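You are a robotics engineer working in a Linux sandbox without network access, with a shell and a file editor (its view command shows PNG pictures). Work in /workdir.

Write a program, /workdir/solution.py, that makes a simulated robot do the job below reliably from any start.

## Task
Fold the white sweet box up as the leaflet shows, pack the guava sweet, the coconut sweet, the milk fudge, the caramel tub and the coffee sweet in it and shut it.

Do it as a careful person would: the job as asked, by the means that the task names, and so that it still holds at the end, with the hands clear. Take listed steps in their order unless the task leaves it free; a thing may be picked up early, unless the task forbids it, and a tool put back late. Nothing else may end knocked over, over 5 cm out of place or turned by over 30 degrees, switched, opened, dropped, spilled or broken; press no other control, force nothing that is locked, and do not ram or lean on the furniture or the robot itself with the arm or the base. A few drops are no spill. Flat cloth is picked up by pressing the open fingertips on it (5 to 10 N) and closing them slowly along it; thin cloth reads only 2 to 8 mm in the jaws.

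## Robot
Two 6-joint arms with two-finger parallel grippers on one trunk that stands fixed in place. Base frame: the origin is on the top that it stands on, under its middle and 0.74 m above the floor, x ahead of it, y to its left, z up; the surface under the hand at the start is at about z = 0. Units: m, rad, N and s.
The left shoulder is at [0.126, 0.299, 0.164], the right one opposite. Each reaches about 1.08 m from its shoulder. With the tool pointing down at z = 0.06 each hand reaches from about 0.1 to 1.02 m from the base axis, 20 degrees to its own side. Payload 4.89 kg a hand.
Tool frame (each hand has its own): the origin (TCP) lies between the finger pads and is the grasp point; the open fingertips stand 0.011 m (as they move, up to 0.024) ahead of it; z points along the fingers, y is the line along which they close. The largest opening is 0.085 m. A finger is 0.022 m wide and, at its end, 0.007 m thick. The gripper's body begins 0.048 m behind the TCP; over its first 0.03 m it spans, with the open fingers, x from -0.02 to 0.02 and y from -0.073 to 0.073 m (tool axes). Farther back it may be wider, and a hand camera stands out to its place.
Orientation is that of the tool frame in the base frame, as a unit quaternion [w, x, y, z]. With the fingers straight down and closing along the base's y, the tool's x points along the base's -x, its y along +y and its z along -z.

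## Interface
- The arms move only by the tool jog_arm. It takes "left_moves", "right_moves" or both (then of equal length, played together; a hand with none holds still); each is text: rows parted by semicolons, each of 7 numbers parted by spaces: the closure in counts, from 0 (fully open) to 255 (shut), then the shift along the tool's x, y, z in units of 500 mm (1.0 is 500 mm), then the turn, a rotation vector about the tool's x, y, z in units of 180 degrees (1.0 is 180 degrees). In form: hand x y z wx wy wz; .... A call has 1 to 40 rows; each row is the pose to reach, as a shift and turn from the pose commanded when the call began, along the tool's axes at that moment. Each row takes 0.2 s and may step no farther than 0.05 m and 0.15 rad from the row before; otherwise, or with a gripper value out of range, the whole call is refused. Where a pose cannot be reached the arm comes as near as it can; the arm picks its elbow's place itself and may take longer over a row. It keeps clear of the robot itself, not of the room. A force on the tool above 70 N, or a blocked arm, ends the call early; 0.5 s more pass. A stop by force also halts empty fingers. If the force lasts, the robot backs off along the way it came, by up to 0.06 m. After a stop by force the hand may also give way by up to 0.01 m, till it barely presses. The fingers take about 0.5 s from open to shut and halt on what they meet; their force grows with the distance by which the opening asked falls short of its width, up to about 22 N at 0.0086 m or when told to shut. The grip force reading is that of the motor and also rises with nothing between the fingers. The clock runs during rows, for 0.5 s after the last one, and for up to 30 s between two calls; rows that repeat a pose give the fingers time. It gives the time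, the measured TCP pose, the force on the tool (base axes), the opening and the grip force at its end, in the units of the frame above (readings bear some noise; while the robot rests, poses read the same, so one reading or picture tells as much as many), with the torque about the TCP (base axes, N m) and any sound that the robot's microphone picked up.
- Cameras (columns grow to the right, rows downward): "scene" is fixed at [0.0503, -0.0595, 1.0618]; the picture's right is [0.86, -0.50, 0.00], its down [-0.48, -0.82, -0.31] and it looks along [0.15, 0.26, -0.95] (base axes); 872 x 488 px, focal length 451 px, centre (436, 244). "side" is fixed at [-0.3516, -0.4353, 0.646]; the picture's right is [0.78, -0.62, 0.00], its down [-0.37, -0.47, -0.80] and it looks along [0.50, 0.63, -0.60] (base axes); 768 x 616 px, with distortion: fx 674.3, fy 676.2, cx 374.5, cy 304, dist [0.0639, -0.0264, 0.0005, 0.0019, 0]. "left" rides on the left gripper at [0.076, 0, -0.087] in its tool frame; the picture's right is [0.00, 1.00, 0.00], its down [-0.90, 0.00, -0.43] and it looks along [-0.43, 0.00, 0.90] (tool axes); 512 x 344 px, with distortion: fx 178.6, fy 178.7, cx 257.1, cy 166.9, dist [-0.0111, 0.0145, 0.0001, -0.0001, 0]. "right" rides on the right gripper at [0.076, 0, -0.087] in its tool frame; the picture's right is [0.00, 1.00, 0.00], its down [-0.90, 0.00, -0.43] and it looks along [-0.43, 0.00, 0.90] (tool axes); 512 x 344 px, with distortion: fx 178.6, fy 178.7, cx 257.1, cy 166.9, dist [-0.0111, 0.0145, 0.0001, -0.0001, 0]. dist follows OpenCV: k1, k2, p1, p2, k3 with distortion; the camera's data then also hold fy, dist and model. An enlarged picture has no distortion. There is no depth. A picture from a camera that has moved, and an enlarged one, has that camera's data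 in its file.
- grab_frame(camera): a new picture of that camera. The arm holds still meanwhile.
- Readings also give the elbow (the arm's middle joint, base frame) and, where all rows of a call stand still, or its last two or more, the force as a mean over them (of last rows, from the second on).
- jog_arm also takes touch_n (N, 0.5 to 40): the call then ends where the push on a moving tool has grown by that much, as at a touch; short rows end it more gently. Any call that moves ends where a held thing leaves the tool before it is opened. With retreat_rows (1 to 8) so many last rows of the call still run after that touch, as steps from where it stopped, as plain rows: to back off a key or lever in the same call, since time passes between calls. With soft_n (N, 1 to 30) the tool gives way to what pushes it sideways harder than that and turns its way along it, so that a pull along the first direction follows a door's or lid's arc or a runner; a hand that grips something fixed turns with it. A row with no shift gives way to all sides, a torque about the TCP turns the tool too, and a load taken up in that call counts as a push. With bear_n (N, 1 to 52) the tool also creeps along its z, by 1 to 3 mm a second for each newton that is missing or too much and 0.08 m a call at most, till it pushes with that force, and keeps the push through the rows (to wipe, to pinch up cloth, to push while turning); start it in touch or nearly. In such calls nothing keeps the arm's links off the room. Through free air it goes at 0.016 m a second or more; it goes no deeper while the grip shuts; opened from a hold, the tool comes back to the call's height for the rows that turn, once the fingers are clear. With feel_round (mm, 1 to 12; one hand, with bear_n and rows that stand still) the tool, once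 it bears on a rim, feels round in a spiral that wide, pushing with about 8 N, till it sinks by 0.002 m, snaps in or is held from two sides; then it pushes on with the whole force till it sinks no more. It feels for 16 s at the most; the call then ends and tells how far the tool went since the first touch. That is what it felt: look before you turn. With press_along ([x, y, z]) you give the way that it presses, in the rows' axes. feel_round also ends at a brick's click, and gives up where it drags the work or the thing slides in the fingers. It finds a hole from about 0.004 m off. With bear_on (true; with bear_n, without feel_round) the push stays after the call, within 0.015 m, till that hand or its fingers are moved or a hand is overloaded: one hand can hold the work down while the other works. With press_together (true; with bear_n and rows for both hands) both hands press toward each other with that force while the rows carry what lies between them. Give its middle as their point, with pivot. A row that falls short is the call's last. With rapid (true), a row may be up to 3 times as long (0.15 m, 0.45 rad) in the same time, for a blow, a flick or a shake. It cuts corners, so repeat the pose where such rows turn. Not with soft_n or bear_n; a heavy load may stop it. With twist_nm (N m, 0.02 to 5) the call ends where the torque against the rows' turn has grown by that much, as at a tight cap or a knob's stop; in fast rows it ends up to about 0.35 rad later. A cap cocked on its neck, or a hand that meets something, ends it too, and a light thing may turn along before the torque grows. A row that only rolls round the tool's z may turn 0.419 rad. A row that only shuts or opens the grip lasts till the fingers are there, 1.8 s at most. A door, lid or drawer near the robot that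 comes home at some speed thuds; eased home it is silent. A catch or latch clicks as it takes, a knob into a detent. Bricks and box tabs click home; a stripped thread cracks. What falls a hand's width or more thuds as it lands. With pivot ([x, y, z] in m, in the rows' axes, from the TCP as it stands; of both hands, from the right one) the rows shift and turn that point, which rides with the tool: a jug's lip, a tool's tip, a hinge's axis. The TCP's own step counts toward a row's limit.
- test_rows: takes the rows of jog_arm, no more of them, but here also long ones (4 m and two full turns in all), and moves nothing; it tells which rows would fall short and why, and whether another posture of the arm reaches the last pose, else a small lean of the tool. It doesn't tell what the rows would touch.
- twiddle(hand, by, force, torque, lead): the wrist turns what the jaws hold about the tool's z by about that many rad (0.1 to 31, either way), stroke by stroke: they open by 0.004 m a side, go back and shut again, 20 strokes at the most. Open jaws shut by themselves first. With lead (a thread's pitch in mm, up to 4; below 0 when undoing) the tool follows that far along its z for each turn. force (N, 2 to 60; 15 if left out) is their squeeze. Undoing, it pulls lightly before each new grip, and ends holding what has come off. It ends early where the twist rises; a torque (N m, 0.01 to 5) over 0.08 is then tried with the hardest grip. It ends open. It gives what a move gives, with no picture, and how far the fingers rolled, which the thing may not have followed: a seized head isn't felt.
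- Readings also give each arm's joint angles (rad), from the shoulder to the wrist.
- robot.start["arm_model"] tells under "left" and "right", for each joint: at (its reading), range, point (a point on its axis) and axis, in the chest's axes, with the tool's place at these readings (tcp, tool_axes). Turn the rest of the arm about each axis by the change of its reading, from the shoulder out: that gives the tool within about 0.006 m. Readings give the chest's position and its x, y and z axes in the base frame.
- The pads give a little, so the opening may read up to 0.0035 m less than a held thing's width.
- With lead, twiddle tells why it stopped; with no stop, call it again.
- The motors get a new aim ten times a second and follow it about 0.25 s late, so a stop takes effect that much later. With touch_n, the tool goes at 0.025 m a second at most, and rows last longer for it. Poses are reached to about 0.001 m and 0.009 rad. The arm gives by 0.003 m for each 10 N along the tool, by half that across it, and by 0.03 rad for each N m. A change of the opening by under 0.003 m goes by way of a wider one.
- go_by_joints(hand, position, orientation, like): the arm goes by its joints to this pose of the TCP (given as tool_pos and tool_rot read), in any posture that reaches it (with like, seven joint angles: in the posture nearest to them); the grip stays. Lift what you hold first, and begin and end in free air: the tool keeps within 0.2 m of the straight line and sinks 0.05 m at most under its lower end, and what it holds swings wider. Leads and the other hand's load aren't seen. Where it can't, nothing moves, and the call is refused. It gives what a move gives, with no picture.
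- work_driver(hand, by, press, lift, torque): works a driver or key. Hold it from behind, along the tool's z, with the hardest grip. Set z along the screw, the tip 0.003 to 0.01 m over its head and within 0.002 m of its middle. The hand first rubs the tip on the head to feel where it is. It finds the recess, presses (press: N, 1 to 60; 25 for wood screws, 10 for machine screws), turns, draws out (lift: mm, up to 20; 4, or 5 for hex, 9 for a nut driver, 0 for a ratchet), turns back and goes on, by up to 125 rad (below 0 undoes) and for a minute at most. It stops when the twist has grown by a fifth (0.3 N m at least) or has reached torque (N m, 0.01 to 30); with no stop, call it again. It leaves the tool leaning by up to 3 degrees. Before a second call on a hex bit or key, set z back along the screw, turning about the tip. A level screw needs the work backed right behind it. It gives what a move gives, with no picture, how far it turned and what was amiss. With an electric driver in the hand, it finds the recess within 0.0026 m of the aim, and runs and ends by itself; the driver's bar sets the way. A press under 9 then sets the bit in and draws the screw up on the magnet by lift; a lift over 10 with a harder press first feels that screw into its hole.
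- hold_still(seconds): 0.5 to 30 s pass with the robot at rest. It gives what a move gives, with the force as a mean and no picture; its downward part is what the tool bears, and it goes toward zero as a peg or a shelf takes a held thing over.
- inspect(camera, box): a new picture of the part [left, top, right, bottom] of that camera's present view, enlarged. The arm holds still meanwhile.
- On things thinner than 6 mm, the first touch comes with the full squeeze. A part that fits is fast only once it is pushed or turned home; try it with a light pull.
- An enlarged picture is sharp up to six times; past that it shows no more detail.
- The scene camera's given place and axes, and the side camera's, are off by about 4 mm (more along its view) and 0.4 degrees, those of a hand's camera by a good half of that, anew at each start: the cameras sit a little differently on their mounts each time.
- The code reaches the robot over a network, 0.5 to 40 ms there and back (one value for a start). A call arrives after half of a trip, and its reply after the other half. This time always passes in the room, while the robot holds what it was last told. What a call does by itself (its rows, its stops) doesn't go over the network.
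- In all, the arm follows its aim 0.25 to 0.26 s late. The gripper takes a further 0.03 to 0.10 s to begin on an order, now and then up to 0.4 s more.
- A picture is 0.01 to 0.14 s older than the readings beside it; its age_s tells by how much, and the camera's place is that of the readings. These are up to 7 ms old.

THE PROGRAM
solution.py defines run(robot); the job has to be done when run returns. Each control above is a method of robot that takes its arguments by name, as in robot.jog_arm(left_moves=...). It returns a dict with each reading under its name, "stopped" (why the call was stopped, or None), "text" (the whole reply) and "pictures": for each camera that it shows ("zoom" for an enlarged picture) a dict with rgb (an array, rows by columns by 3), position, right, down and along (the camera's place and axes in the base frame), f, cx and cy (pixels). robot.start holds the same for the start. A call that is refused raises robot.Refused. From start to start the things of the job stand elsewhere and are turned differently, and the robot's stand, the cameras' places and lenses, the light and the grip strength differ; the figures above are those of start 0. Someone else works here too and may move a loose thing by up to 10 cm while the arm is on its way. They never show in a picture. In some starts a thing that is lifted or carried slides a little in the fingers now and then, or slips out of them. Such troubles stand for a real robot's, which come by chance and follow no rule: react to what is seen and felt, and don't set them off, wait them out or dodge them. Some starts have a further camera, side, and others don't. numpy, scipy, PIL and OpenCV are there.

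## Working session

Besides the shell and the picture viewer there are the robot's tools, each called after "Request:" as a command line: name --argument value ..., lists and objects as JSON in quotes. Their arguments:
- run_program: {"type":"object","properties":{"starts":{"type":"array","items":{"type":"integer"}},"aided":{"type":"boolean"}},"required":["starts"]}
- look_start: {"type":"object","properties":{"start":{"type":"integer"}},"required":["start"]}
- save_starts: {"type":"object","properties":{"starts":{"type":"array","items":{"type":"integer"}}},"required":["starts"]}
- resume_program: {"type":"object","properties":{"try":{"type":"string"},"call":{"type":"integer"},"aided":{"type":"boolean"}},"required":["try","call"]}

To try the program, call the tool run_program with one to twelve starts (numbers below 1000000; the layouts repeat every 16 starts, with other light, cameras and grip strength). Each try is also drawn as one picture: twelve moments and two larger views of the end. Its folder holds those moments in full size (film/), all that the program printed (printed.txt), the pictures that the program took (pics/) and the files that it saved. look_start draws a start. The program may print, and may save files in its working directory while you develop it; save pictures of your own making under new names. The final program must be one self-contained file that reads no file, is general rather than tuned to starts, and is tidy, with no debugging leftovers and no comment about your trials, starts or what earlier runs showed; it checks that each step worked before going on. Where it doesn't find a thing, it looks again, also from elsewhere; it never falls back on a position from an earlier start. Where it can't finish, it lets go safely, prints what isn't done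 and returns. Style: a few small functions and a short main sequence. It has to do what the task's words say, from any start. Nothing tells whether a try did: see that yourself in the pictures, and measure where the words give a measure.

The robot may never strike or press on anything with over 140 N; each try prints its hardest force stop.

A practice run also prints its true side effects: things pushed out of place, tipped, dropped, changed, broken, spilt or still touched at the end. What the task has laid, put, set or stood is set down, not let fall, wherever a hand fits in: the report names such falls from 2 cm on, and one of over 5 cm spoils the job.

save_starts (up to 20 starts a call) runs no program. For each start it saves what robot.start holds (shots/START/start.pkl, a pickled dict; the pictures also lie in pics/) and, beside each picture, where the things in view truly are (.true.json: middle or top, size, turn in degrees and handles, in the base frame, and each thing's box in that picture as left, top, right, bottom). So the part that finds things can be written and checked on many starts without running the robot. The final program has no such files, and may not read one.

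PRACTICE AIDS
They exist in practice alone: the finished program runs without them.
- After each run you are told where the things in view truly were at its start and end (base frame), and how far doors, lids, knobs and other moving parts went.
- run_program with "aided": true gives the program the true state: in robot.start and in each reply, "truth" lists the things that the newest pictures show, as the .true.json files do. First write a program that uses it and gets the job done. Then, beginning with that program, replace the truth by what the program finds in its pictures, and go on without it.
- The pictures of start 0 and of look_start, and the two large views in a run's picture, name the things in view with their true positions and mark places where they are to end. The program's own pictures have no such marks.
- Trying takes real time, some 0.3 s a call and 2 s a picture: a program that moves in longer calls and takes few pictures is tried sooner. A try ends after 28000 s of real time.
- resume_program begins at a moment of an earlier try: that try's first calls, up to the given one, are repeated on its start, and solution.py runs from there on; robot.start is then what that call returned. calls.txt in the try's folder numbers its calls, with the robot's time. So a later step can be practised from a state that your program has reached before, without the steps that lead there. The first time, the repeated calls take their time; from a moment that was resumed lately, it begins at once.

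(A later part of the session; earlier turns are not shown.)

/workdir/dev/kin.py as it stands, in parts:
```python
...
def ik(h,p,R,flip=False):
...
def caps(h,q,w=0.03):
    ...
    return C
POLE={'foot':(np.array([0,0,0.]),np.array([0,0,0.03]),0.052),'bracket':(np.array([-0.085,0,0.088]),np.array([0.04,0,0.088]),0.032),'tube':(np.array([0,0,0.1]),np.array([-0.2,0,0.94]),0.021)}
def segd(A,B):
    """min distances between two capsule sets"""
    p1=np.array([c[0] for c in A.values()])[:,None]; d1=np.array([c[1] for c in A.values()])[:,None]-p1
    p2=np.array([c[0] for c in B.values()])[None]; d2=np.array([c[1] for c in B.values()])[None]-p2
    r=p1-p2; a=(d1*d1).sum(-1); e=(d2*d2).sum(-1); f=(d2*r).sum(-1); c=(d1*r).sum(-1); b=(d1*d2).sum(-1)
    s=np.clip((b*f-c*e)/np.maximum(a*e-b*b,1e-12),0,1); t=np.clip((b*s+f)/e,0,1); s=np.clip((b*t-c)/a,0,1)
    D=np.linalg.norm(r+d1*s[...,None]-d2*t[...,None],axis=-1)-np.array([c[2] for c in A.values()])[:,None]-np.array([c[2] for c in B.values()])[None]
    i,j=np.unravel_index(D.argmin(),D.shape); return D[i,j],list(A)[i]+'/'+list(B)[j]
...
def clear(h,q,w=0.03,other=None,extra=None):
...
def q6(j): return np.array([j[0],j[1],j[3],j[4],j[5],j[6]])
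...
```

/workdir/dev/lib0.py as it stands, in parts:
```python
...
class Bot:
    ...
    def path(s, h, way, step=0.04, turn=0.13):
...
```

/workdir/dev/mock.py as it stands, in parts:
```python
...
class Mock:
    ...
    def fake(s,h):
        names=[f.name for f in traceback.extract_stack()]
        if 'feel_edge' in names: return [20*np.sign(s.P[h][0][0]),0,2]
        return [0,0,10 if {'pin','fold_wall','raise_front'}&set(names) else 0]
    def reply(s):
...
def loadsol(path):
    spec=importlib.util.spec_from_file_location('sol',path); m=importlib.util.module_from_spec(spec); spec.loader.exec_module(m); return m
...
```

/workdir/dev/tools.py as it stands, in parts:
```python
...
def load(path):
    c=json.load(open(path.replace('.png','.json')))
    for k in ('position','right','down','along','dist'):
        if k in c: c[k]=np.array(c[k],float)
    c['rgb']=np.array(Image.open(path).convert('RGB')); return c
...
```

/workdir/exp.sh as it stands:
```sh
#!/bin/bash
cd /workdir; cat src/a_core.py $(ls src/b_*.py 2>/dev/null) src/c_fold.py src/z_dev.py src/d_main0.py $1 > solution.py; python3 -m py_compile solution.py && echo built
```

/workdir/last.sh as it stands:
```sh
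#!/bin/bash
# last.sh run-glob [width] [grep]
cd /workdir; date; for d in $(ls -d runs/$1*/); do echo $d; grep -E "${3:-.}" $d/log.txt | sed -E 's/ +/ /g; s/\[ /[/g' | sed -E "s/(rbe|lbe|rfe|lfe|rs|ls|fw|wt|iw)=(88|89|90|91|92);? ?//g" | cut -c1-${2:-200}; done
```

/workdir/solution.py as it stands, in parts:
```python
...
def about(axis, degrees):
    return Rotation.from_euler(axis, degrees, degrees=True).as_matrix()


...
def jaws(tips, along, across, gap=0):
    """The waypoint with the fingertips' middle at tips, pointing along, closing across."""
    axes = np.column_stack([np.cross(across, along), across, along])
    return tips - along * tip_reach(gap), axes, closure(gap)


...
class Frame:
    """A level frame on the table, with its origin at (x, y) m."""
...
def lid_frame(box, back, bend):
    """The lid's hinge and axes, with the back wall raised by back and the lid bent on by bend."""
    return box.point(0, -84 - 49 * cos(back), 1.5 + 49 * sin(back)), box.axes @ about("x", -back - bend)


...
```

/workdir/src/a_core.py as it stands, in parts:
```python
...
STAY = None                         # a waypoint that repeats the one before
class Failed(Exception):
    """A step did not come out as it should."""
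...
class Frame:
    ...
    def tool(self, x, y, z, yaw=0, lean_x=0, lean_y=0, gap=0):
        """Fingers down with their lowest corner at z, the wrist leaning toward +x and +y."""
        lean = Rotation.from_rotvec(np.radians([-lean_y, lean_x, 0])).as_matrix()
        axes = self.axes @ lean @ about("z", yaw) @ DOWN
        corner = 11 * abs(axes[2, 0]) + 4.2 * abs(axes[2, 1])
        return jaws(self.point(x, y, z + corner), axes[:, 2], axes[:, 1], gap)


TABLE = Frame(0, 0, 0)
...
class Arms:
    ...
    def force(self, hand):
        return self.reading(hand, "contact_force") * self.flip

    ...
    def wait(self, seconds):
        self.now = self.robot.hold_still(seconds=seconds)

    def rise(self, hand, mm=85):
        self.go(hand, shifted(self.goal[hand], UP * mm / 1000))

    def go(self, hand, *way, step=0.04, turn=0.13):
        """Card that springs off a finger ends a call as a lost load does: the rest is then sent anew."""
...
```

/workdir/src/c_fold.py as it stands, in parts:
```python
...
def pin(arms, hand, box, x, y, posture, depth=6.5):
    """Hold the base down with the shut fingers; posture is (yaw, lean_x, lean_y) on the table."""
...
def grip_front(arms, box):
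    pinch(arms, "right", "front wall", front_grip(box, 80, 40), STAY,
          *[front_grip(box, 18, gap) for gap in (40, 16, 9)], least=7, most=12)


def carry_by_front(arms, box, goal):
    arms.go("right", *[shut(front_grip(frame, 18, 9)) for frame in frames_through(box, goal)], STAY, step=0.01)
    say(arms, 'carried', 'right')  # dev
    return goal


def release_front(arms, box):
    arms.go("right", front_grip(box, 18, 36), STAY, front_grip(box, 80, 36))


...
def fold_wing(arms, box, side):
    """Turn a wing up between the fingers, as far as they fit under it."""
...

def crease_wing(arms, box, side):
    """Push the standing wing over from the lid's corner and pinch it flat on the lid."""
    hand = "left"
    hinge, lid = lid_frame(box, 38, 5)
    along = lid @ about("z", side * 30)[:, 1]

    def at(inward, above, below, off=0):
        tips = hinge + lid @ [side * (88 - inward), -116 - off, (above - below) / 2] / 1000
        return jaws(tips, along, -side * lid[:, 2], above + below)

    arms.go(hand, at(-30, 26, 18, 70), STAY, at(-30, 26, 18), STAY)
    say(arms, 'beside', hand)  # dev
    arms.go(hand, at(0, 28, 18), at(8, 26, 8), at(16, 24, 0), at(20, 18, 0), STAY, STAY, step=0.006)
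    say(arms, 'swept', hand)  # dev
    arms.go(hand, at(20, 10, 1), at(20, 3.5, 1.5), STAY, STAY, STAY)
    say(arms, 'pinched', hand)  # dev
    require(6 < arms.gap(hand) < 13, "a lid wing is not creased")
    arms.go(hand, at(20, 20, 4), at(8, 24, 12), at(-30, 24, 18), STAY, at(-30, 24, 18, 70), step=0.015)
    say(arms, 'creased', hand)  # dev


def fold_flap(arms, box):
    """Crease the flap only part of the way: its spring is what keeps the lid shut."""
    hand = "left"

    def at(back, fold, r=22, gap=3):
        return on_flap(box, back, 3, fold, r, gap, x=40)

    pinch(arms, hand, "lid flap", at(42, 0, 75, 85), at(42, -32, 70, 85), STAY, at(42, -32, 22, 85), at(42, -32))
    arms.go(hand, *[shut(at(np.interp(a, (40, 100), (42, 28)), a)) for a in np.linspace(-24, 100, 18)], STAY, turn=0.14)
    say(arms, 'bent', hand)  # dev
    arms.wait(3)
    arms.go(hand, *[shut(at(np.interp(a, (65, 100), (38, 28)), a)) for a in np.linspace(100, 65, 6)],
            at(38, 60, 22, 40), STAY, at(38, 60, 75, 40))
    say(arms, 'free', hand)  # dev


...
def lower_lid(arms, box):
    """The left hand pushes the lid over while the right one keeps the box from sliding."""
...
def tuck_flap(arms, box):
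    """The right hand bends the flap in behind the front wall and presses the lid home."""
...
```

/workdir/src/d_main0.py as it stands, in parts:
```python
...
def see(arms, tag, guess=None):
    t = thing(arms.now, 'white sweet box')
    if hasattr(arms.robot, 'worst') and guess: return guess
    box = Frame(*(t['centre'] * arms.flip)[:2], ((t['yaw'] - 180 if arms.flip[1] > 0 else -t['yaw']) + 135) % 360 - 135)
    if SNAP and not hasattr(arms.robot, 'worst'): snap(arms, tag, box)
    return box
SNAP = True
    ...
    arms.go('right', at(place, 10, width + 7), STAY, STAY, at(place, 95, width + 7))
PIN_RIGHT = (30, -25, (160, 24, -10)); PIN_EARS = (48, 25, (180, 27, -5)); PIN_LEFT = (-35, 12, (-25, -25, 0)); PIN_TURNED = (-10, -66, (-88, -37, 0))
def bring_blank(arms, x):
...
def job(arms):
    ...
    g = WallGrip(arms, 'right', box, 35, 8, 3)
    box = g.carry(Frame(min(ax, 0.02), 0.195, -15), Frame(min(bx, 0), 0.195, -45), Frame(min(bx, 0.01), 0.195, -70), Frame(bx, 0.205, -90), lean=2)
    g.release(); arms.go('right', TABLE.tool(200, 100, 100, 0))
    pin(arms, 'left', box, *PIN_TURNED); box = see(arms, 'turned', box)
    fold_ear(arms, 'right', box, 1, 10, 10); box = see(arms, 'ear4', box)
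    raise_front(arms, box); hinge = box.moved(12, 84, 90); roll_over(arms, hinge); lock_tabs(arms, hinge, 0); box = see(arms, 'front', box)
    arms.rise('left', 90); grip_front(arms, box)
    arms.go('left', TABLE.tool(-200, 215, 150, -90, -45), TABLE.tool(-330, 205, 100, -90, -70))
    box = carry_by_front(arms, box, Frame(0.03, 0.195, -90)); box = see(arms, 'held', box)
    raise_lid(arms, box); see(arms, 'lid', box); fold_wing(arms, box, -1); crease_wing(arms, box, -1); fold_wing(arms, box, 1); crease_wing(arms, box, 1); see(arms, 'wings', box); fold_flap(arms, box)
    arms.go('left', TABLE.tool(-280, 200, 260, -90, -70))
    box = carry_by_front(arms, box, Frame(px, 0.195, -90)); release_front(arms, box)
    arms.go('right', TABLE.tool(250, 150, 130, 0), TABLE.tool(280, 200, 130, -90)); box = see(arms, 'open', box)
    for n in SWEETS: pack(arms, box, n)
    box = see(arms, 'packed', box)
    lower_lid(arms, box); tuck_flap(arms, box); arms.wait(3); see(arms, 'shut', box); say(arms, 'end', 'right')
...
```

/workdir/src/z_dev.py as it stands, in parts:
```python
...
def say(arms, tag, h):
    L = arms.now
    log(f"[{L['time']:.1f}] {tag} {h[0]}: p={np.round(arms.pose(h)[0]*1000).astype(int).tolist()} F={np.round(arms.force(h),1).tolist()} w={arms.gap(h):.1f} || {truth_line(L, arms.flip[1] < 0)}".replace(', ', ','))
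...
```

Request:
resume_program --try "048_start3" --call 110 --aided true

```text
start 3: the program ran to its end; ended at 289 s after 15 calls; force stops 0; side effects: sweet box is still touched; picture: runs/050_start3/film.png
truly, at the start (base frame, m): white sweet box middle [0.107, 0.16, 0.002], turned 172.0 degrees; guava sweet middle [0.331, 0.303, 0.018], turned -87.0 degrees; white sweet box inside top [0.107, 0.159, 0.003], turned 172.0 degrees; coconut sweet middle [0.329, 0.213, 0.018], turned -91.0 degrees; milk fudge middle [0.327, 0.123, 0.018], turned -97.0 degrees; caramel tub middle [0.324, 0.033, 0.018], turned -91.0 degrees; coffee sweet middle [0.322, -0.057, 0.018], turned -88.0 degrees; sweet box leaflet middle [0.529, 0.156, 0.133], turned -90.0 degrees; yellow face cloth middle [0.356, 0.613, 0.02], its own corners [[0.258, 0.627, 0.003], [0.335, 0.555, 0.003], [0.529, 0.632, 0.003], [0.325, 0.723, 0.005]], 34% lying open; sweets board middle [0.327, 0.123, 0.005], turned -91.0 degrees; white sweet box left side middle [0.223, 0.144, 0.002], turned to 0.0 degrees (shut 90.0, open 0.0); white sweet box left back ear middle [0.207, 0.037, 0.002], turned to 0.0 degrees (shut 90.0, open 0.0); white sweet box left front ear middle [0.238, 0.253, 0.002], turned to -0.0 degrees (shut 90.0, open 0.0); white sweet box left lid wing middle [0.182, -0.068, 0.002], turned to 0.0 degrees (shut 90.0, open 0.0)
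truly, at the end (base frame, m): white sweet box middle [0.029, 0.192, 0.002], turned 91.0 degrees; guava sweet middle [0.331, 0.303, 0.018], turned -87.0 degrees; white sweet box inside top [0.027, 0.192, 0.003], turned 91.0 degrees; coconut sweet middle [0.329, 0.213, 0.018], turned -91.0 degrees; milk fudge middle [0.327, 0.123, 0.018], turned -97.0 degrees; caramel tub middle [0.324, 0.033, 0.018], turned -91.0 degrees; coffee sweet middle [0.322, -0.057, 0.018], turned -88.0 degrees; white sweet box inner wall middle [0.106, 0.193, 0.026], turned to 89.2 degrees (shut 90.0, open 0.0); white sweet box front wall middle [0.113, 0.193, 0.026], turned to 89.4 degrees (shut 90.0, open 0.0); white sweet box wall top middle [0.11, 0.193, 0.051], turned to 90.0 degrees (shut 90.0, open 0.0); white sweet box left side middle [0.029, 0.101, 0.026], turned to 91.5 degrees (shut 90.0, open 0.0); white sweet box right front ear middle [0.109, 0.255, 0.026], turned to 89.6 degrees (shut 90.0, open 0.0); white sweet box right side middle [0.028, 0.284, 0.026], turned to 90.2 degrees (shut 90.0, open 0.0); white sweet box left back ear middle [-0.051, 0.128, 0.025], turned to 91.2 degrees (shut 90.0, open 0.0); white sweet box back wall middle [-0.075, 0.191, 0.017], turned to 37.9 degrees (shut 90.0, open 0.0); white sweet box right back ear middle [-0.052, 0.255, 0.026], turned to 91.6 degrees (shut 90.0, open 0.0)
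truly, parts that move: white sweet box left side turns from 90 (shut) to 0 (open) degrees: 0 at the start, 0 to 91.5 on the way, 91.5 at the end; white sweet box left back ear turns from 90 (shut) to 0 (open) degrees: 0 at the start, 0 to 91.3 on the way, 91.2 at the end; white sweet box left front ear turns from 90 (shut) to 0 (open) degrees: -0 at the start, -0 to -0 on the way, -0 at the end; white sweet box left lid wing turns from 90 (shut) to 0 (open) degrees: 0 at the start, -0.6 to 137.6 on the way, 95 at the end; white sweet box wall top turns from 90 (shut) to 0 (open) degrees: 90.8 at the start, 90 to 90.8 on the way, 90 at the end; white sweet box inner wall turns from 90 (shut) to 0 (open) degrees: 89.7 at the start, 89.2 to 89.7 on the way, 89.2 at the end; white sweet box front wall turns from 90 (shut) to 0 (open) degrees: 89.5 at the start, 89.4 to 89.5 on the way, 89.4 at the end; white sweet box lid flap turns from 90 (shut) to 0 (open) degrees: -10.7 at the start, -28.9 to -10.7 on the way, -15.4 at the end
FAILED the left hand cannot reach its place
```

```bash
cd /workdir && ./last.sh 050 200
```

```text
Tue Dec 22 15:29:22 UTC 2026
runs/050_start3/
restored /workdir/runs/048_start3/states.txt
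[249.9] pin r: p=[53,178,28] F=[0.6,-7.4,22.4] w=0.1 || BOX [30,190,1] -90 t0; bw=39; lf=-11; 
[252.7] pinch lid wing l: p=[-178,320,142] F=[-0.1,1.0,-0.1] w=2.7 || BOX [30,191,1] -90 t0; bw=44; 
[257.0] rolled l: p=[-161,247,157] F=[-1.2,0.8,-0.7] w=3.9 || BOX [29,191,1] -90 t0; l=6; lf=-25; rlw=139; 
[260.8] free l: p=[-194,285,250] F=[0.1,0.2,0.3] w=30.0 || BOX [29,191,1] -90 t0; bw=39; 
[264.5] beside l: p=[-189,319,127] F=[0.0,-0.1,0.0] w=43.9 || BOX [29,192,1] -90 t0; bw=39; rlw=71; 
[267.6] swept l: p=[-186,271,130] F=[-1.9,3.4,0.6] w=18.3 || BOX [28,190,1] -89 t0; l=5; lf=-15; rlw=148; 
[269.2] pinched l: p=[-192,270,124] F=[-1.1,-2.4,0.4] w=6.8 || BOX [28,191,1] -89 t0; l=5; lf=-15; rlw=172; 
[271.9] creased l: p=[-240,319,173] F=[-0.2,-0.6,0.3] w=42.0 || BOX [28,191,1] -89 t0; rlw=90; 
[278.8] pinch lid wing l: p=[-176,63,143] F=[0.8,0.7,0.2] w=3.1 || BOX [28,191,2] -89 t0; bw=46; 
[283.1] rolled l: p=[-161,134,158] F=[-2.7,-6.6,-1.3] w=4.7 || BOX [29,192,2] -90 t0; l=-3; lf=-29; llw=138; 
[286.9] free l: p=[-192,97,248] F=[0.2,0.3,-1.0] w=30.1 || BOX [29,192,2] -89 t0; bw=38; 
 [288.9] ! left hand out of reach, approached as far as the arm can: row 7 (row 7: the arm would meet the robot's body; short by 0.011 m and 0.157 rad)
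FAILED the left hand cannot reach its place
[288.9] end r: p=[52,180,29] F=[-1.6,-0.3,22.0] w=0.1 || BOX [29,192,2] -89 t0; bw=38; 
[288.9] end l: p=[-215,80,213] F=[-0.6,-0.3,0.1] w=44.0 || BOX [29,192,2] -89 t0; bw=38; 
```

```bash
cd /workdir && cat > dev/k11.py <<'E'
import sys; sys.path.insert(0,'/workdir/dev')
import mock, kin, numpy as np, json
m=mock.loadsol('/workdir/solution.py')
S=[json.loads(l) for l in open('/workdir/runs/050_start3/states.txt')][-1]
q=kin.q6(S['left_joint angles']); print(np.round(q,2), kin.clear('left',q,0.044))
C=kin.caps('left',q,0.044)
for n in C: print(n, kin.segd({n:C[n]},kin.POLE))
def at(box,side,phi,inward,above,below,off=0,Y=116):
    hinge,lid=m.lid_frame(box,38,5); along=lid@m.about('z',side*phi)[:,1]
    tips=hinge+lid@[side*(88-inward),-Y-off,(above-below)/2]/1000
    return m.jaws(tips,along,-side*lid[:,2],above+below)
for by,yaw in ((0.191,-89),(0.195,-90),(0.205,-90),(0.215,-90),(0.195,-95),(0.2,-98)):
  for phi in (20,25,30):
    box=m.Frame(0.029,by,yaw); out=[]
    for side in (1,-1):
        r=[]
        for a in ((-30,26,18,70),(-30,26,18,0),(20,18,0,0)):
            p=at(box,side,phi,*a); qq=kin.ik('left',p[0],p[1]); c=kin.clear('left',qq,0.044); r.append((round(float(c[0]),3),c[1],round(float(qq[0]),2)))
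        out.append(r)
    print(by,yaw,phi,*out)
E
python3 dev/k11.py
```

```text
[ 2.1   0.23  1.64  1.3   1.85 -1.62] (np.float64(0.04698005240451274), 'w1/tube')
base (np.float64(0.3044949940812023), 'base/foot')
shoulder (np.float64(0.3459765786938598), 'shoulder/foot')
upper (np.float64(0.3392860886940943), 'upper/tube')
elbow (np.float64(0.28385692824293357), 'elbow/tube')
fore (np.float64(0.027671288568932275), 'fore/tube')
w1 (np.float64(0.016980052404512735), 'w1/tube')
w2 (np.float64(0.15325987246963732), 'w2/tube')
w3 (np.float64(0.15735829150162914), 'w3/tube')
cam (np.float64(0.10581145569603291), 'cam/tube')
palm (np.float64(0.15454479340205268), 'palm/tube')
knuck (np.float64(0.15940161155609664), 'knuck/tube')
f1 (np.float64(0.15615764541213836), 'f1/bracket')
f2 (np.float64(0.13948885666118055), 'f2/bracket')
0.191 -89 20 [(0.091, 'fore/tube', 2.17), (0.07, 'fore/tube', 2.1), (0.09, 'fore/tube', 2.14)] [(0.09, 'palm/fore', 2.79), (0.086, 'palm/fore', 2.75), (0.076, 'palm/fore', 2.64)]
0.191 -89 25 [(0.079, 'fore/tube', 2.14), (0.058, 'fore/tube', 2.07), (0.077, 'fore/tube', 2.11)] [(0.084, 'palm/fore', 2.83), (0.08, 'palm/fore', 2.8), (0.07, 'palm/fore', 2.68)]
0.191 -89 30 [(0.068, 'fore/tube', 2.11), (0.046, 'fore/tube', 2.04), (0.063, 'fore/tube', 2.08)] [(0.077, 'palm/fore', 2.87), (0.074, 'palm/fore', 2.84), (0.063, 'palm/fore', 2.72)]
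0.195 -90 20 [(0.097, 'fore/tube', 2.18), (0.076, 'fore/tube', 2.11), (0.096, 'fore/tube', 2.16)] [(0.09, 'palm/fore', 2.82), (0.086, 'palm/fore', 2.77), (0.076, 'palm/fore', 2.66)]
0.195 -90 25 [(0.086, 'fore/tube', 2.16), (0.064, 'fore/tube', 2.08), (0.083, 'fore/tube', 2.13)] [(0.084, 'palm/fore', 2.86), (0.08, 'palm/fore', 2.82), (0.07, 'palm/fore', 2.7)]
0.195 -90 30 [(0.074, 'fore/tube', 2.13), (0.052, 'fore/tube', 2.06), (0.07, 'fore/tube', 2.09)] [(0.078, 'palm/fore', 2.9), (0.074, 'palm/fore', 2.86), (0.064, 'palm/fore', 2.74)]
0.205 -90 20 [(0.1, 'cam/w1', 2.19), (0.081, 'fore/tube', 2.12), (0.099, 'w1/tube', 2.17)] [(0.092, 'palm/fore', 2.84), (0.089, 'palm/fore', 2.8), (0.078, 'palm/fore', 2.68)]
0.205 -90 25 [(0.089, 'fore/tube', 2.16), (0.068, 'fore/tube', 2.09), (0.088, 'fore/tube', 2.13)] [(0.086, 'palm/fore', 2.88), (0.083, 'palm/fore', 2.84), (0.072, 'palm/fore', 2.72)]
0.205 -90 30 [(0.078, 'fore/tube', 2.14), (0.056, 'fore/tube', 2.07), (0.074, 'fore/tube', 2.1)] [(0.08, 'palm/fore', 2.92), (0.077, 'palm/fore', 2.89), (0.066, 'palm/fore', 2.77)]
0.215 -90 20 [(0.1, 'cam/w1', 2.2), (0.085, 'fore/tube', 2.13), (0.099, 'cam/w1', 2.18)] [(0.094, 'cam/w1', 2.86), (0.091, 'palm/fore', 2.82), (0.08, 'palm/fore', 2.7)]
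0.215 -90 25 [(0.093, 'fore/tube', 2.17), (0.072, 'fore/tube', 2.1), (0.092, 'fore/tube', 2.14)] [(0.088, 'palm/fore', 2.9), (0.085, 'palm/fore', 2.87), (0.074, 'palm/fore', 2.75)]
0.215 -90 30 [(0.082, 'fore/tube', 2.15), (0.06, 'fore/tube', 2.07), (0.079, 'fore/tube', 2.11)] [(0.082, 'palm/fore', 2.94), (0.079, 'palm/fore', 2.92), (0.068, 'palm/fore', 2.79)]
0.195 -95 20 [(0.099, 'cam/w1', 2.24), (0.098, 'cam/w1', 2.17), (0.099, 'cam/w1', 2.21)] [(0.088, 'palm/fore', 2.88), (0.084, 'palm/fore', 2.84), (0.074, 'palm/fore', 2.72)]
0.195 -95 25 [(0.102, 'cam/w1', 2.21), (0.088, 'fore/tube', 2.14), (0.101, 'cam/w1', 2.18)] [(0.082, 'palm/fore', 2.93), (0.078, 'palm/fore', 2.89), (0.068, 'palm/fore', 2.76)]
0.195 -95 30 [(0.099, 'fore/tube', 2.19), (0.076, 'fore/tube', 2.11), (0.094, 'fore/tube', 2.15)] [(-0.5, 'J1', 2.97), (0.073, 'palm/fore', 2.93), (0.061, 'palm/fore', 2.8)]
0.2 -98 20 [(0.099, 'cam/w1', 2.28), (0.097, 'palm/fore', 2.21), (0.098, 'cam/w1', 2.25)] [(0.089, 'palm/fore', 2.94), (0.084, 'palm/fore', 2.89), (0.073, 'palm/fore', 2.77)]
0.2 -98 25 [(0.101, 'cam/w1', 2.26), (0.1, 'cam/w1', 2.18), (0.101, 'cam/w1', 2.22)] [(-0.5, 'J1', 2.98), (0.079, 'palm/fore', 2.94), (0.067, 'palm/fore', 2.81)]
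0.2 -98 30 [(0.104, 'cam/w1', 2.23), (0.093, 'fore/tube', 2.15), (0.103, 'cam/w1', 2.19)] [(-0.5, 'J1', 3.02), (-0.5, 'J1', 2.99), (0.061, 'palm/fore', 2.85)]
```

```bash
cd /workdir && python3 - <<'E'
import pickle, numpy as np, sys, json
sys.path.insert(0,'dev'); import kin
for i in range(16):
    s=pickle.load(open(f'shots/{i}/start.pkl','rb'))
    print(i, {k:(np.round(v['position'],2).tolist(), v['rgb'].shape[:2], round(v['f'])) for k,v in s['pictures'].items() if k in('scene','side')}, [k for k in s if k.startswith('head')])
S=[json.loads(l) for l in open('/workdir/runs/050_start3/states.txt')][-1]
k=kin.fk('left',kin.q6(S['left_joint angles'])); print({n:np.round(v,3).tolist() for n,v in k.items() if n in ('E','W1','W2','W','p')})
E
ls runs/050_start3/film
```

```text
0 {'scene': ([0.05, -0.06, 1.06], (488, 872), 451), 'side': ([-0.35, -0.44, 0.65], (616, 768), 674)} []
1 {'scene': ([-0.01, -0.04, 1.02], (488, 872), 430), 'side': ([0.83, 0.62, 0.6], (616, 768), 703)} []
2 {'scene': ([-0.01, -0.12, 1.07], (488, 872), 444), 'side': ([-0.53, -0.5, 0.37], (616, 768), 797)} []
3 {'scene': ([0.27, 0.14, 1.12], (488, 872), 523), 'side': ([-0.4, -0.38, 0.67], (616, 768), 653)} []
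4 {'scene': ([0.21, -0.08, 1.02], (488, 872), 624), 'side': ([-0.36, -0.44, 0.66], (616, 768), 649)} []
5 {'scene': ([0.26, 0.27, 1.38], (488, 872), 670), 'side': ([-0.12, -0.27, 0.86], (616, 768), 573)} []
6 {'scene': ([0.21, 0.03, 1.08], (488, 872), 643), 'side': ([-0.36, -0.24, 0.86], (616, 768), 664)} []
7 {'scene': ([-0.08, -0.13, 1.01], (488, 872), 451), 'side': ([0.3, -0.58, 0.65], (616, 768), 821)} []
8 {'scene': ([0.13, -0.07, 1.11], (488, 872), 451), 'side': ([-0.36, -0.41, 0.75], (616, 768), 727)} []
9 {'scene': ([0.06, 0.08, 1.43], (488, 872), 670), 'side': ([-0.26, 0.27, 0.85], (616, 768), 753)} []
10 {'scene': ([-0.19, -0.03, 1.39], (488, 872), 670), 'side': ([-0.35, -0.4, 0.66], (616, 768), 692)} []
11 {'scene': ([0.09, -0.04, 1.06], (488, 872), 535), 'side': ([-0.12, -0.86, 0.85], (616, 768), 821)} []
12 {'scene': ([0.24, 0.04, 1.05], (488, 872), 559), 'side': ([0.14, -0.7, 0.4], (616, 768), 804)} []
13 {'scene': ([0.41, 0.03, 1.43], (488, 872), 670), 'side': ([-0.6, -0.6, 0.83], (616, 768), 821)} []
14 {'scene': ([-0.07, -0.01, 1.01], (488, 872), 493), 'side': ([1.31, -0.61, 1.21], (616, 768), 821)} []
15 {'scene': ([-0.11, 0.02, 0.84], (488, 872), 298), 'side': ([0.35, -0.54, 0.63], (616, 768), 775)} ['head pan, tilt']
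{'E': [0.005, 0.339, 0.578], 'W1': [-0.185, 0.016, 0.462], 'W2': [-0.294, 0.08, 0.462], 'W': [-0.337, 0.007, 0.409], 'p': [-0.216, 0.08, 0.213]}
00_243s.png
01_243s.png
02_257s.png
03_257s.png
04_257s.png
05_272s.png
06_272s.png
07_287s.png
08_287s.png
09_287s.png
10_289s.png
11_289s.png
```

View /workdir/runs/050_start3/film.png

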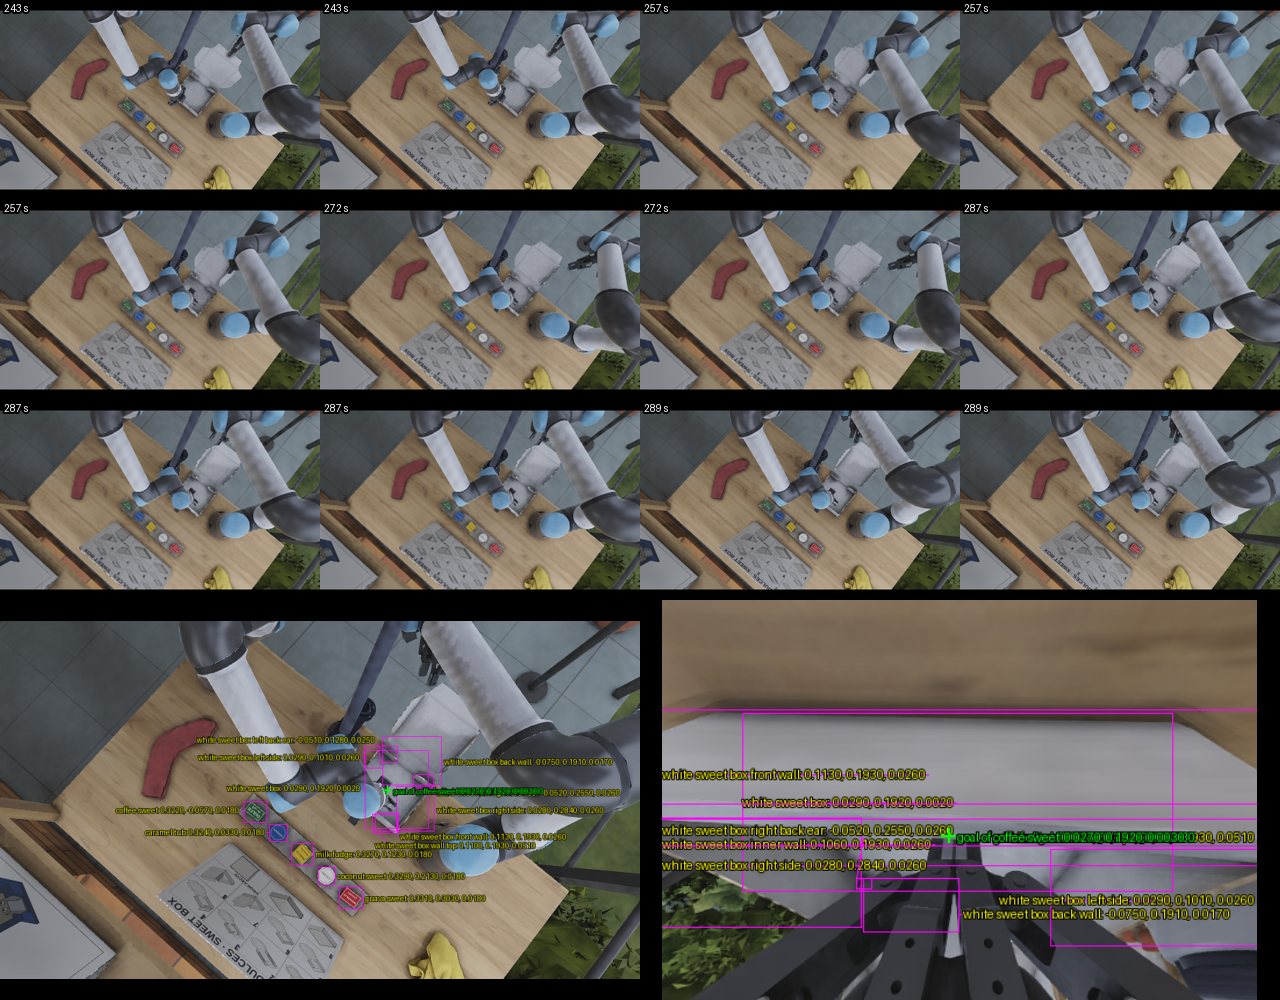

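```bash
cd /workdir && python3 - <<'E'
s=open('dev/kin.py').read()
s=s.replace("np.array([-0.2,0,0.94]),0.021)}","np.array([-0.2,0,0.94]),0.021),'tube2':(np.array([-0.06,0,0.35]),np.array([-0.2,0,0.94]),0.042)}")
open('dev/kin.py','w').write(s)
s=open('src/c_fold.py').read()
s=s.replace('about("z", side * 30)','about("z", side * 24)').replace("-116 - off, (above","-120 - off, (above")
s=s.replace('''"a lid wing is not creased")\n''','''"a lid wing is not creased")\n    arms.wait(6)\n''')
open('src/c_fold.py','w').write(s)
s=open('src/d_main0.py').read()
s=s.replace("box = carry_by_front(arms, box, Frame(0.03, 0.195, -90)); box = see(arms, 'held', box)","box = carry_by_front(arms, box, Frame(0.03, 0.205, -92)); release_front(arms, box); box = see(arms, 'moved', box); pin(arms, 'right', box, *PIN_LID); box = see(arms, 'held', box)")
s=s.replace("""arms.go('left', TABLE.tool(-280, 200, 260, -90, -70))
""","""arms.go('left', TABLE.tool(-280, 200, 260, -90, -70)); arms.rise('right'); box = see(arms, 'flap', box); grip_front(arms, box)
""")
s=s.replace("PIN_RIGHT = ","PIN_LID = (10, 15, (180, 20, 0)); PIN_RIGHT = ")
open('src/d_main0.py','w').write(s)
E
./exp.sh; LIM=0.04 python3 dev/mock.py 3 6
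```

```text
built
TIGHT 40 (0.037, 'f2/foot', 'left', 9, ((-0.067), (0.063), (0.033))) ['job:686', 'fold_ear:349']
TIGHT 46 (0.034, 'cam/shoulder', 'left', 8, ((-0.072), (0.291), (0.036))) ['job:687', 'fold_ear:349']
TIGHT 107 (0.033, 'w1/tube2', 'left', 3, ((-0.166), (0.09), (0.157))) ['job:698', 'fold_wing:474']
TIGHT 144 (0.038, 'w2/tube2', 'right', 10, ((0.047), (0.143), (0.116))) ['job:702', 'pack:655']
TIGHT 146 (0.038, 'w2/tube2', 'right', 5, ((0.047), (0.143), (0.115))) ['job:702', 'pack:657']
TIGHT 159 (0.032, 'f1/f2(o)', 'right', 4, ((0.13), (0.195), (0.123))) ['job:704', 'tuck_flap:565']
start 3 time 423 calls 174
TIGHT 40 (0.037, 'f2/foot', 'left', 9, ((-0.067), (0.063), (0.033))) ['job:686', 'fold_ear:349']
TIGHT 46 (0.034, 'cam/shoulder', 'left', 8, ((-0.072), (0.291), (0.036))) ['job:687', 'fold_ear:349']
TIGHT 55 (0.034, 'palm/bracket', 'right', 1, ((0.036), (0.103), (0.046))) ['job:691', 'release:254']
TIGHT 58 (0.038, 'palm/bracket', 'right', 8, ((0.056), (0.092), (0.055))) ['job:693', 'fold_ear:344']
TIGHT 59 (0.038, 'cam/bracket', 'right', 4, ((0.105), (0.047), (0.037))) ['job:693', 'fold_ear:347']
TIGHT 70 (0.037, 'w2/fore(o)', 'right', 5, ((0.109), (0.205), (0.115))) ['job:694', 'raise_front:383', 'lift:373']
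TIGHT 89 (0.037, 'cam/bracket', 'right', 5, ((0.079), (0.157), (0.043))) ['job:695', 'grip_front:264', 'pinch:216']
TIGHT 107 (0.033, 'w1/tube2', 'left', 3, ((-0.166), (0.09), (0.157))) ['job:698', 'fold_wing:474']
TIGHT 143 (0.036, 'f2/leaf-0.5', 'right', 1, ((0.251), (0.079), (0.028))) ['job:702', 'pack:654', 'pinch:216']
TIGHT 144 (0.038, 'w2/tube2', 'right', 8, ((0.047), (0.143), (0.116))) ['job:702', 'pack:655']
TIGHT 146 (0.038, 'w2/tube2', 'right', 5, ((0.047), (0.143), (0.115))) ['job:702', 'pack:657']
TIGHT 149 (0.026, 'f2/leaf-0.5', 'right', 1, ((0.251), (-0.018), (0.034))) ['job:702', 'pack:654', 'pinch:216']
TIGHT 159 (0.032, 'f1/f2(o)', 'right', 4, ((0.13), (0.195), (0.123))) ['job:704', 'tuck_flap:565']
start 6 time 420 calls 174
```

```bash
cd /workdir && python3 - <<'E'
s=open('dev/kin.py').read()
s=s.replace("'tube2':(np.array([-0.06,0,0.35]),np.array([-0.2,0,0.94]),0.042)}","'tube2':(np.array([-0.085,0,0.35]),np.array([-0.225,0,0.94]),0.022)}")
open('dev/kin.py','w').write(s)
E
LIM=0.05 python3 dev/mock.py 3 | grep tube
cat > dev/x1.py <<'E'
def job(arms):
    global SNAP; SNAP = False
    box = carry_by_front(arms, Frame(0.03, 0.195, -90), Frame(0.03, 0.205, -92))
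    release_front(arms, box); box = see(arms, 'x'); pin(arms, 'right', box, *PIN_LID); box = see(arms, 'x')
    fold_wing(arms, box, -1); crease_wing(arms, box, -1); fold_wing(arms, box, 1); crease_wing(arms, box, 1); fold_flap(arms, box)
    arms.go('left', TABLE.tool(-280, 200, 260, -90, -70)); arms.rise('right'); box = see(arms, 'x'); grip_front(arms, box)
    box = carry_by_front(arms, box, Frame(0.078, 0.195, -90)); release_front(arms, box)
    arms.go('right', TABLE.tool(250, 150, 130, 0), TABLE.tool(280, 200, 130, -90)); box = see(arms, 'open', box)
    lower_lid(arms, box); tuck_flap(arms, box); arms.wait(3); say(arms, 'end', 'right')
E
./exp.sh dev/x1.py
```

```text
TIGHT 107 (0.037, 'w1/tube2', 'left', 2, ((-0.17), (0.087), (0.153))) ['job:698', 'fold_wing:474']
TIGHT 110 (0.043, 'w1/tube2', 'left', 4, ((-0.219), (0.106), (0.22))) ['job:698', 'crease_wing:491']
TIGHT 133 (0.045, 'w2/tube', 'right', 2, ((0.047), (0.24), (0.036))) ['job:702', 'pack:656']
TIGHT 139 (0.041, 'w2/tube', 'right', 2, ((0.047), (0.191), (0.035))) ['job:702', 'pack:656']
TIGHT 140 (0.041, 'w2/tube', 'right', 0, ((0.047), (0.191), (0.032))) ['job:702', 'pack:657']
TIGHT 145 (0.04, 'w2/tube', 'right', 3, ((0.047), (0.143), (0.031))) ['job:702', 'pack:656']
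TIGHT 146 (0.04, 'w2/tube', 'right', 0, ((0.047), (0.143), (0.03))) ['job:702', 'pack:657']
built
```

Request:
resume_program --try "048_start3" --call 110 --aided true

```text
start 3: the program ran to its end; ended at 398 s after 55 calls; force stops 0; side effects: none; picture: runs/051_start3/film.png
truly, at the start (base frame, m): white sweet box middle [0.107, 0.16, 0.002], turned 172.0 degrees; guava sweet middle [0.331, 0.303, 0.018], turned -87.0 degrees; white sweet box inside top [0.107, 0.159, 0.003], turned 172.0 degrees; coconut sweet middle [0.329, 0.213, 0.018], turned -91.0 degrees; milk fudge middle [0.327, 0.123, 0.018], turned -97.0 degrees; caramel tub middle [0.324, 0.033, 0.018], turned -91.0 degrees; coffee sweet middle [0.322, -0.057, 0.018], turned -88.0 degrees; sweet box leaflet middle [0.529, 0.156, 0.133], turned -90.0 degrees; yellow face cloth middle [0.356, 0.613, 0.02], its own corners [[0.258, 0.627, 0.003], [0.335, 0.555, 0.003], [0.529, 0.632, 0.003], [0.325, 0.723, 0.005]], 34% lying open; sweets board middle [0.327, 0.123, 0.005], turned -91.0 degrees; white sweet box left side middle [0.223, 0.144, 0.002], turned to 0.0 degrees (shut 90.0, open 0.0); white sweet box left back ear middle [0.207, 0.037, 0.002], turned to 0.0 degrees (shut 90.0, open 0.0); white sweet box left front ear middle [0.238, 0.253, 0.002], turned to -0.0 degrees (shut 90.0, open 0.0); white sweet box left lid wing middle [0.182, -0.068, 0.002], turned to 0.0 degrees (shut 90.0, open 0.0)
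truly, at the end (base frame, m): white sweet box middle [0.079, 0.194, 0.002], turned 90.0 degrees; guava sweet middle [0.331, 0.303, 0.018], turned -87.0 degrees; white sweet box inside top [0.077, 0.194, 0.003], turned 90.0 degrees; coconut sweet middle [0.329, 0.213, 0.018], turned -91.0 degrees; milk fudge middle [0.327, 0.123, 0.018], turned -97.0 degrees; caramel tub middle [0.324, 0.033, 0.018], turned -91.0 degrees; coffee sweet middle [0.322, -0.057, 0.018], turned -88.0 degrees; white sweet box wall top middle [0.16, 0.193, 0.051], turned to 89.3 degrees (shut 90.0, open 0.0); white sweet box lid middle [0.074, 0.194, 0.051], turned to 90.5 degrees (shut 90.0, open 0.0); white sweet box lid flap middle [0.153, 0.193, 0.031], turned to 89.5 degrees (shut 90.0, open 0.0); white sweet box inner wall middle [0.156, 0.193, 0.027], turned to 89.8 degrees (shut 90.0, open 0.0); white sweet box front wall middle [0.163, 0.193, 0.026], turned to 89.4 degrees (shut 90.0, open 0.0); white sweet box right front ear middle [0.16, 0.255, 0.026], turned to 89.6 degrees (shut 90.0, open 0.0); white sweet box left lid wing middle [0.076, 0.089, 0.057], turned to -19.5 degrees (shut 90.0, open 0.0); white sweet box back wall middle [-0.005, 0.194, 0.026], turned to 89.4 degrees (shut 90.0, open 0.0); white sweet box right lid wing middle [0.078, 0.277, 0.032], turned to 100.1 degrees (shut 90.0, open 0.0)
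truly, parts that move: white sweet box left side turns from 90 (shut) to 0 (open) degrees: 0 at the start, 0 to 91.5 on the way, 89.1 at the end; white sweet box left back ear turns from 90 (shut) to 0 (open) degrees: 0 at the start, 0 to 93.2 on the way, 91.1 at the end; white sweet box left front ear turns from 90 (shut) to 0 (open) degrees: -0 at the start, -0 to -0 on the way, -0 at the end; white sweet box left lid wing turns from 90 (shut) to 0 (open) degrees: 0 at the start, -19.5 to 138 on the way, -19.5 at the end; white sweet box wall top turns from 90 (shut) to 0 (open) degrees: 90.8 at the start, 89.3 to 90.8 on the way, 89.3 at the end; white sweet box inner wall turns from 90 (shut) to 0 (open) degrees: 89.7 at the start, 89.2 to 90.5 on the way, 89.8 at the end; white sweet box front wall turns from 90 (shut) to 0 (open) degrees: 89.5 at the start, 89.4 to 89.8 on the way, 89.4 at the end; white sweet box lid flap turns from 90 (shut) to 0 (open) degrees: -10.7 at the start, -35.9 to 99.5 on the way, 89.5 at the end
```

```bash
cd /workdir && ./last.sh 051 170
```

```text
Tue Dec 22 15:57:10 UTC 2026
runs/051_start3/
restored /workdir/runs/048_start3/states.txt
[244.8] carried r: p=[109,154,45] F=[0.1,0.1,0.0] w=9.7 || BOX [29,200,2] -92 t0; l=6; lf=-11; 
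[251.1] pin r: p=[52,190,28] F=[3.5,-4.0,18.8] w=0.2 || BOX [29,201,2] -92 t0; lf=-11; 
[253.8] pinch lid wing l: p=[-175,338,143] F=[-0.8,0.2,1.3] w=2.8 || BOX [29,201,1] -92 t0; bw=45; 
[258.1] rolled l: p=[-159,264,158] F=[-2.4,-0.3,2.6] w=3.7 || BOX [29,202,1] -93 t0; l=9; lf=-26; rlw=140; 
[262.1] free l: p=[-192,302,248] F=[-0.3,0.1,-0.2] w=30.0 || BOX [29,202,2] -93 t0; bw=38; 
[265.9] beside l: p=[-188,335,129] F=[0.8,-0.9,-0.6] w=44.0 || BOX [29,202,2] -93 t0; rlw=71; 
[269.0] swept l: p=[-188,287,135] F=[-0.7,5.2,0.8] w=19.6 || BOX [28,200,1] -91 t0; l=6; lf=-15; rlw=144; 
[271.0] pinched l: p=[-194,288,128] F=[0.2,0.9,-0.8] w=7.1 || BOX [28,200,2] -91 t0; l=5; lf=-15; rlw=170; 
[280.2] creased l: p=[-240,339,177] F=[-0.6,-0.2,0.2] w=42.5 || BOX [28,200,2] -91 t0; bw=36; 
[287.1] pinch lid wing l: p=[-182,80,142] F=[-0.5,-0.8,0.4] w=3.4 || BOX [28,200,2] -91 t0; bw=45; llw=-1; 
[291.4] rolled l: p=[-164,151,159] F=[-3.8,-6.9,0.2] w=4.6 || BOX [28,203,2] -92 t0; l=-6; lf=-36; llw=138; 
[295.3] free l: p=[-198,116,249] F=[-0.1,0.7,0.4] w=30.2 || BOX [28,202,2] -92 t0; bw=37; 
[299.0] beside l: p=[-198,84,129] F=[-0.1,0.6,-0.5] w=43.9 || BOX [28,202,2] -92 t0; llw=70; 
[302.1] swept l: p=[-193,132,134] F=[0.0,0.3,0.4] w=18.0 || BOX [28,203,2] -92 t0; l=3; lf=-16; llw=55; 
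[303.6] pinched l: p=[-199,132,128] F=[-0.6,1.4,0.6] w=7.1 || BOX [28,203,2] -92 t0; l=2; lf=-6; llw=33; 
[312.9] creased l: p=[-248,85,176] F=[0.1,0.0,-0.5] w=42.1 || BOX [28,203,2] -92 t0; bw=38; 
[320.6] pinch lid flap l: p=[-247,171,154] F=[3.6,0.4,0.6] w=2.5 || BOX [28,202,2] -92 t0; lf=-30; 
[324.9] bent l: p=[-206,169,140] F=[-5.8,-0.8,3.4] w=2.5 || BOX [28,202,1] -92 t0; l=3; lf=100; llw=54; 
[330.9] free l: p=[-195,168,230] F=[-0.5,0.3,0.3] w=39.8 || BOX [28,202,2] -92 t0; lf=56; 
[339.7] pinch front wall r: p=[106,151,44] F=[-0.6,-0.1,-0.4] w=9.4 || BOX [27,201,2] -92 t0; bw=37; lf=56; 
[341.7] carried r: p=[160,146,45] F=[0.0,1.1,0.4] w=9.4 || BOX [79,193,2] -90 t0; lf=56; 
[353.0] fence r: p=[186,194,43] F=[0.2,0.6,1.1] w=0.0 || BOX [77,193,2] -90 t0; lf=56; 
[360.6] s(90,37) l: p=[26,196,132] F=[0.0,0.1,0.9] w=0.0 || BOX [77,193,2] -90 t0; bw=90; l=38; lf=56; llw=54; rlw=100; 
[361.7] s(90,47) l: p=[32,195,119] F=[-1.2,0.7,2.0] w=0.0 || BOX [77,193,2] -90 t0; bw=91; l=47; lf=56; llw=54; rlw=100; 
[363.0] s(90,66) l: p=[36,195,94] F=[-0.4,-1.2,3.5] w=0.0 || BOX [77,193,2] -90 t0; bw=91; l=66; lf=56; rbe=93; rlw=100; 
[368.4] on lid r: p=[130,194,123] F=[-0.2,0.2,0.4] w=57.9 || BOX [78,194,2] -90 t0; bw=91; l=66; lbe=93; lf=56; rbe=93; rlw=100; 
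[371.5] v(23,60,67) r: p=[132,195,119] F=[0.2,1.2,1.9] w=56.5 || BOX [78,194,2] -90 t0; bw=91; l=66; lf=60; rlw=100; 
[373.3] v(22,70,60) r: p=[137,194,118] F=[0.3,0.8,0.8] w=48.3 || BOX [77,194,2] -90 t0; bw=90; l=67; lf=67; 
[375.1] v(21,82,51) r: p=[142,195,115] F=[1.4,-0.1,0.2] w=41.1 || BOX [76,194,2] -90 t0; bw=90; l=68; lf=75; 
[376.4] v(20,93,43) r: p=[146,195,111] F=[2.4,-0.1,1.0] w=35.5 || BOX [76,194,2] -90 t0; bw=90; l=70; lf=87; 
[377.8] v(19,103,36) r: p=[147,195,107] F=[2.4,0.1,1.9] w=32.0 || BOX [76,194,2] -90 t0; bw=90; l=71; lf=96; 
[378.9] v(16,103,36) r: p=[150,195,98] F=[1.5,0.3,1.1] w=32.4 || BOX [76,194,2] -90 t0; bw=90; l=73; lf=96; 
[380.0] v(13,103,36) r: p=[152,195,90] F=[1.1,-0.2,2.4] w=32.9 || BOX [76,194,2] -90 t0; bw=90; l=76; lf=97; 
[381.1] v(11.5,101,37) r: p=[153,195,86] F=[0.4,0.6,3.1] w=32.5 || BOX [76,194,2] -90 t0; bw=90; l=77; lf=97; 
[384.5] press5 r: p=[125,194,88] F=[0.3,0.1,2.6] w=0.0 || BOX [79,194,2] -90 t0; bw=90; l=84; lf=94; 
[385.4] press2 r: p=[126,195,81] F=[0.5,-0.5,2.3] w=0.0 || BOX [79,194,2] -90 t0; bw=90; l=88; lf=92; 
[386.4] press0 r: p=[126,195,76] F=[1.2,0.1,1.7] w=0.0 || BOX [79,194,2] -90 t0; bw=90; l=90; lf=90; 
[394.5] off r: p=[124,193,165] F=[0.6,0.2,-0.1] w=0.0 || BOX [79,194,2] -90 t0; bw=89; l=90; lf=90; llw=-20; rlw=100; 
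[398.0] end r: p=[124,193,165] F=[-0.5,-0.8,-0.4] w=0.0 || BOX [79,194,2] -90 t0; bw=89; l=90; lf=90; llw=-20; rlw=100; 
```

```bash
cd /workdir && python3 - <<'E'
s=open('src/c_fold.py').read()
a=s.index("def crease_wing"); b=s.index("def fold_flap")
s=s[:a]+'''def crease_wing(arms, box, side):
    """Take the lid's edge between the fingers, sweep the standing wing over and pinch it flat."""
    hand = "left"
    hinge, lid = lid_frame(box, 43, 5)
    along = lid @ about("z", side * 24)[:, 1]

    def at(inward, above, gap, off=0):
        """The upper finger's place from the wing's hinge; the free lid hangs about 20 mm lower."""
        tips = hinge + lid @ [side * (88 - inward), -118 - off, above - gap / 2] / 1000
        return jaws(tips, along, -side * lid[:, 2], gap)

    arms.go(hand, at(-36, 20, 40, 75))
    for low in (-5, -13, 3):
        arms.go(hand, at(-36, low, 40, 20), at(-36, low, 40), STAY)
        say(arms, 'beside', hand)  # dev
        arms.go(hand, at(-3, low, 40), at(0, 21, 20), at(8, 24, 22), at(16, 24, 22), at(20, 20, 18), STAY, STAY, step=0.006)
        say(arms, 'swept', hand)  # dev
        creased = side * arms.force(hand) @ box.axes[:, 0] > 2
        if creased:
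            arms.go(hand, at(20, 10, 10), at(20, 3.5, 5), STAY, STAY, STAY)
            say(arms, 'pinched', hand)  # dev
            arms.wait(6)
        arms.go(hand, at(20, 20, 22), at(6, 22, 30), at(-10, 12, 40), at(-36, 6, 40), STAY, step=0.015)
        if creased:
            arms.go(hand, at(-36, 20, 40, 75))
            say(arms, 'creased', hand)  # dev
            return
    raise Failed("a lid wing is not creased")


'''+s[b:]
open('src/c_fold.py','w').write(s)
s=open('dev/mock.py').read()
s=s.replace("        return [0,0,10 if","        if 'crease_wing' in names: return [0,5*np.sign(s.P[h][0][1]-np.sign(s.P[h][0][1])*0.2),0]\n        return [0,0,10 if")
open('dev/mock.py','w').write(s)
E
./exp.sh; LIM=0.05 python3 dev/mock.py 3 | grep -E 'wing|start'; ./exp.sh dev/x1.py
```

```text
built
TIGHT 108 (0.048, 'w1/tube2', 'left', 28, ((-0.174), (0.086), (0.133))) ['job:706', 'fold_wing:473', 'pinch:216']
TIGHT 109 (0.037, 'w1/tube2', 'left', 2, ((-0.17), (0.087), (0.153))) ['job:706', 'fold_wing:474']
TIGHT 110 (0.043, 'cam/w1', 'left', 3, ((-0.152), (0.138), (0.167))) ['job:706', 'fold_wing:476']
TIGHT 111 (0.046, 'cam/w1', 'left', 0, ((-0.15), (0.125), (0.168))) ['job:706', 'fold_wing:477']
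TIGHT 112 (0.033, 'w1/tube2', 'left', 5, ((-0.218), (0.1), (0.222))) ['job:706', 'crease_wing:492']
TIGHT 114 (0.039, 'w1/tube2', 'left', 14, ((-0.177), (0.122), (0.147))) ['job:706', 'crease_wing:496']
TIGHT 115 (0.048, 'w1/tube2', 'left', 0, ((-0.182), (0.135), (0.142))) ['job:706', 'crease_wing:500']
TIGHT 116 (0.044, 'w1/tube2', 'left', 1, ((-0.181), (0.121), (0.143))) ['job:706', 'crease_wing:503']
start 3 time 427 calls 178
built
```

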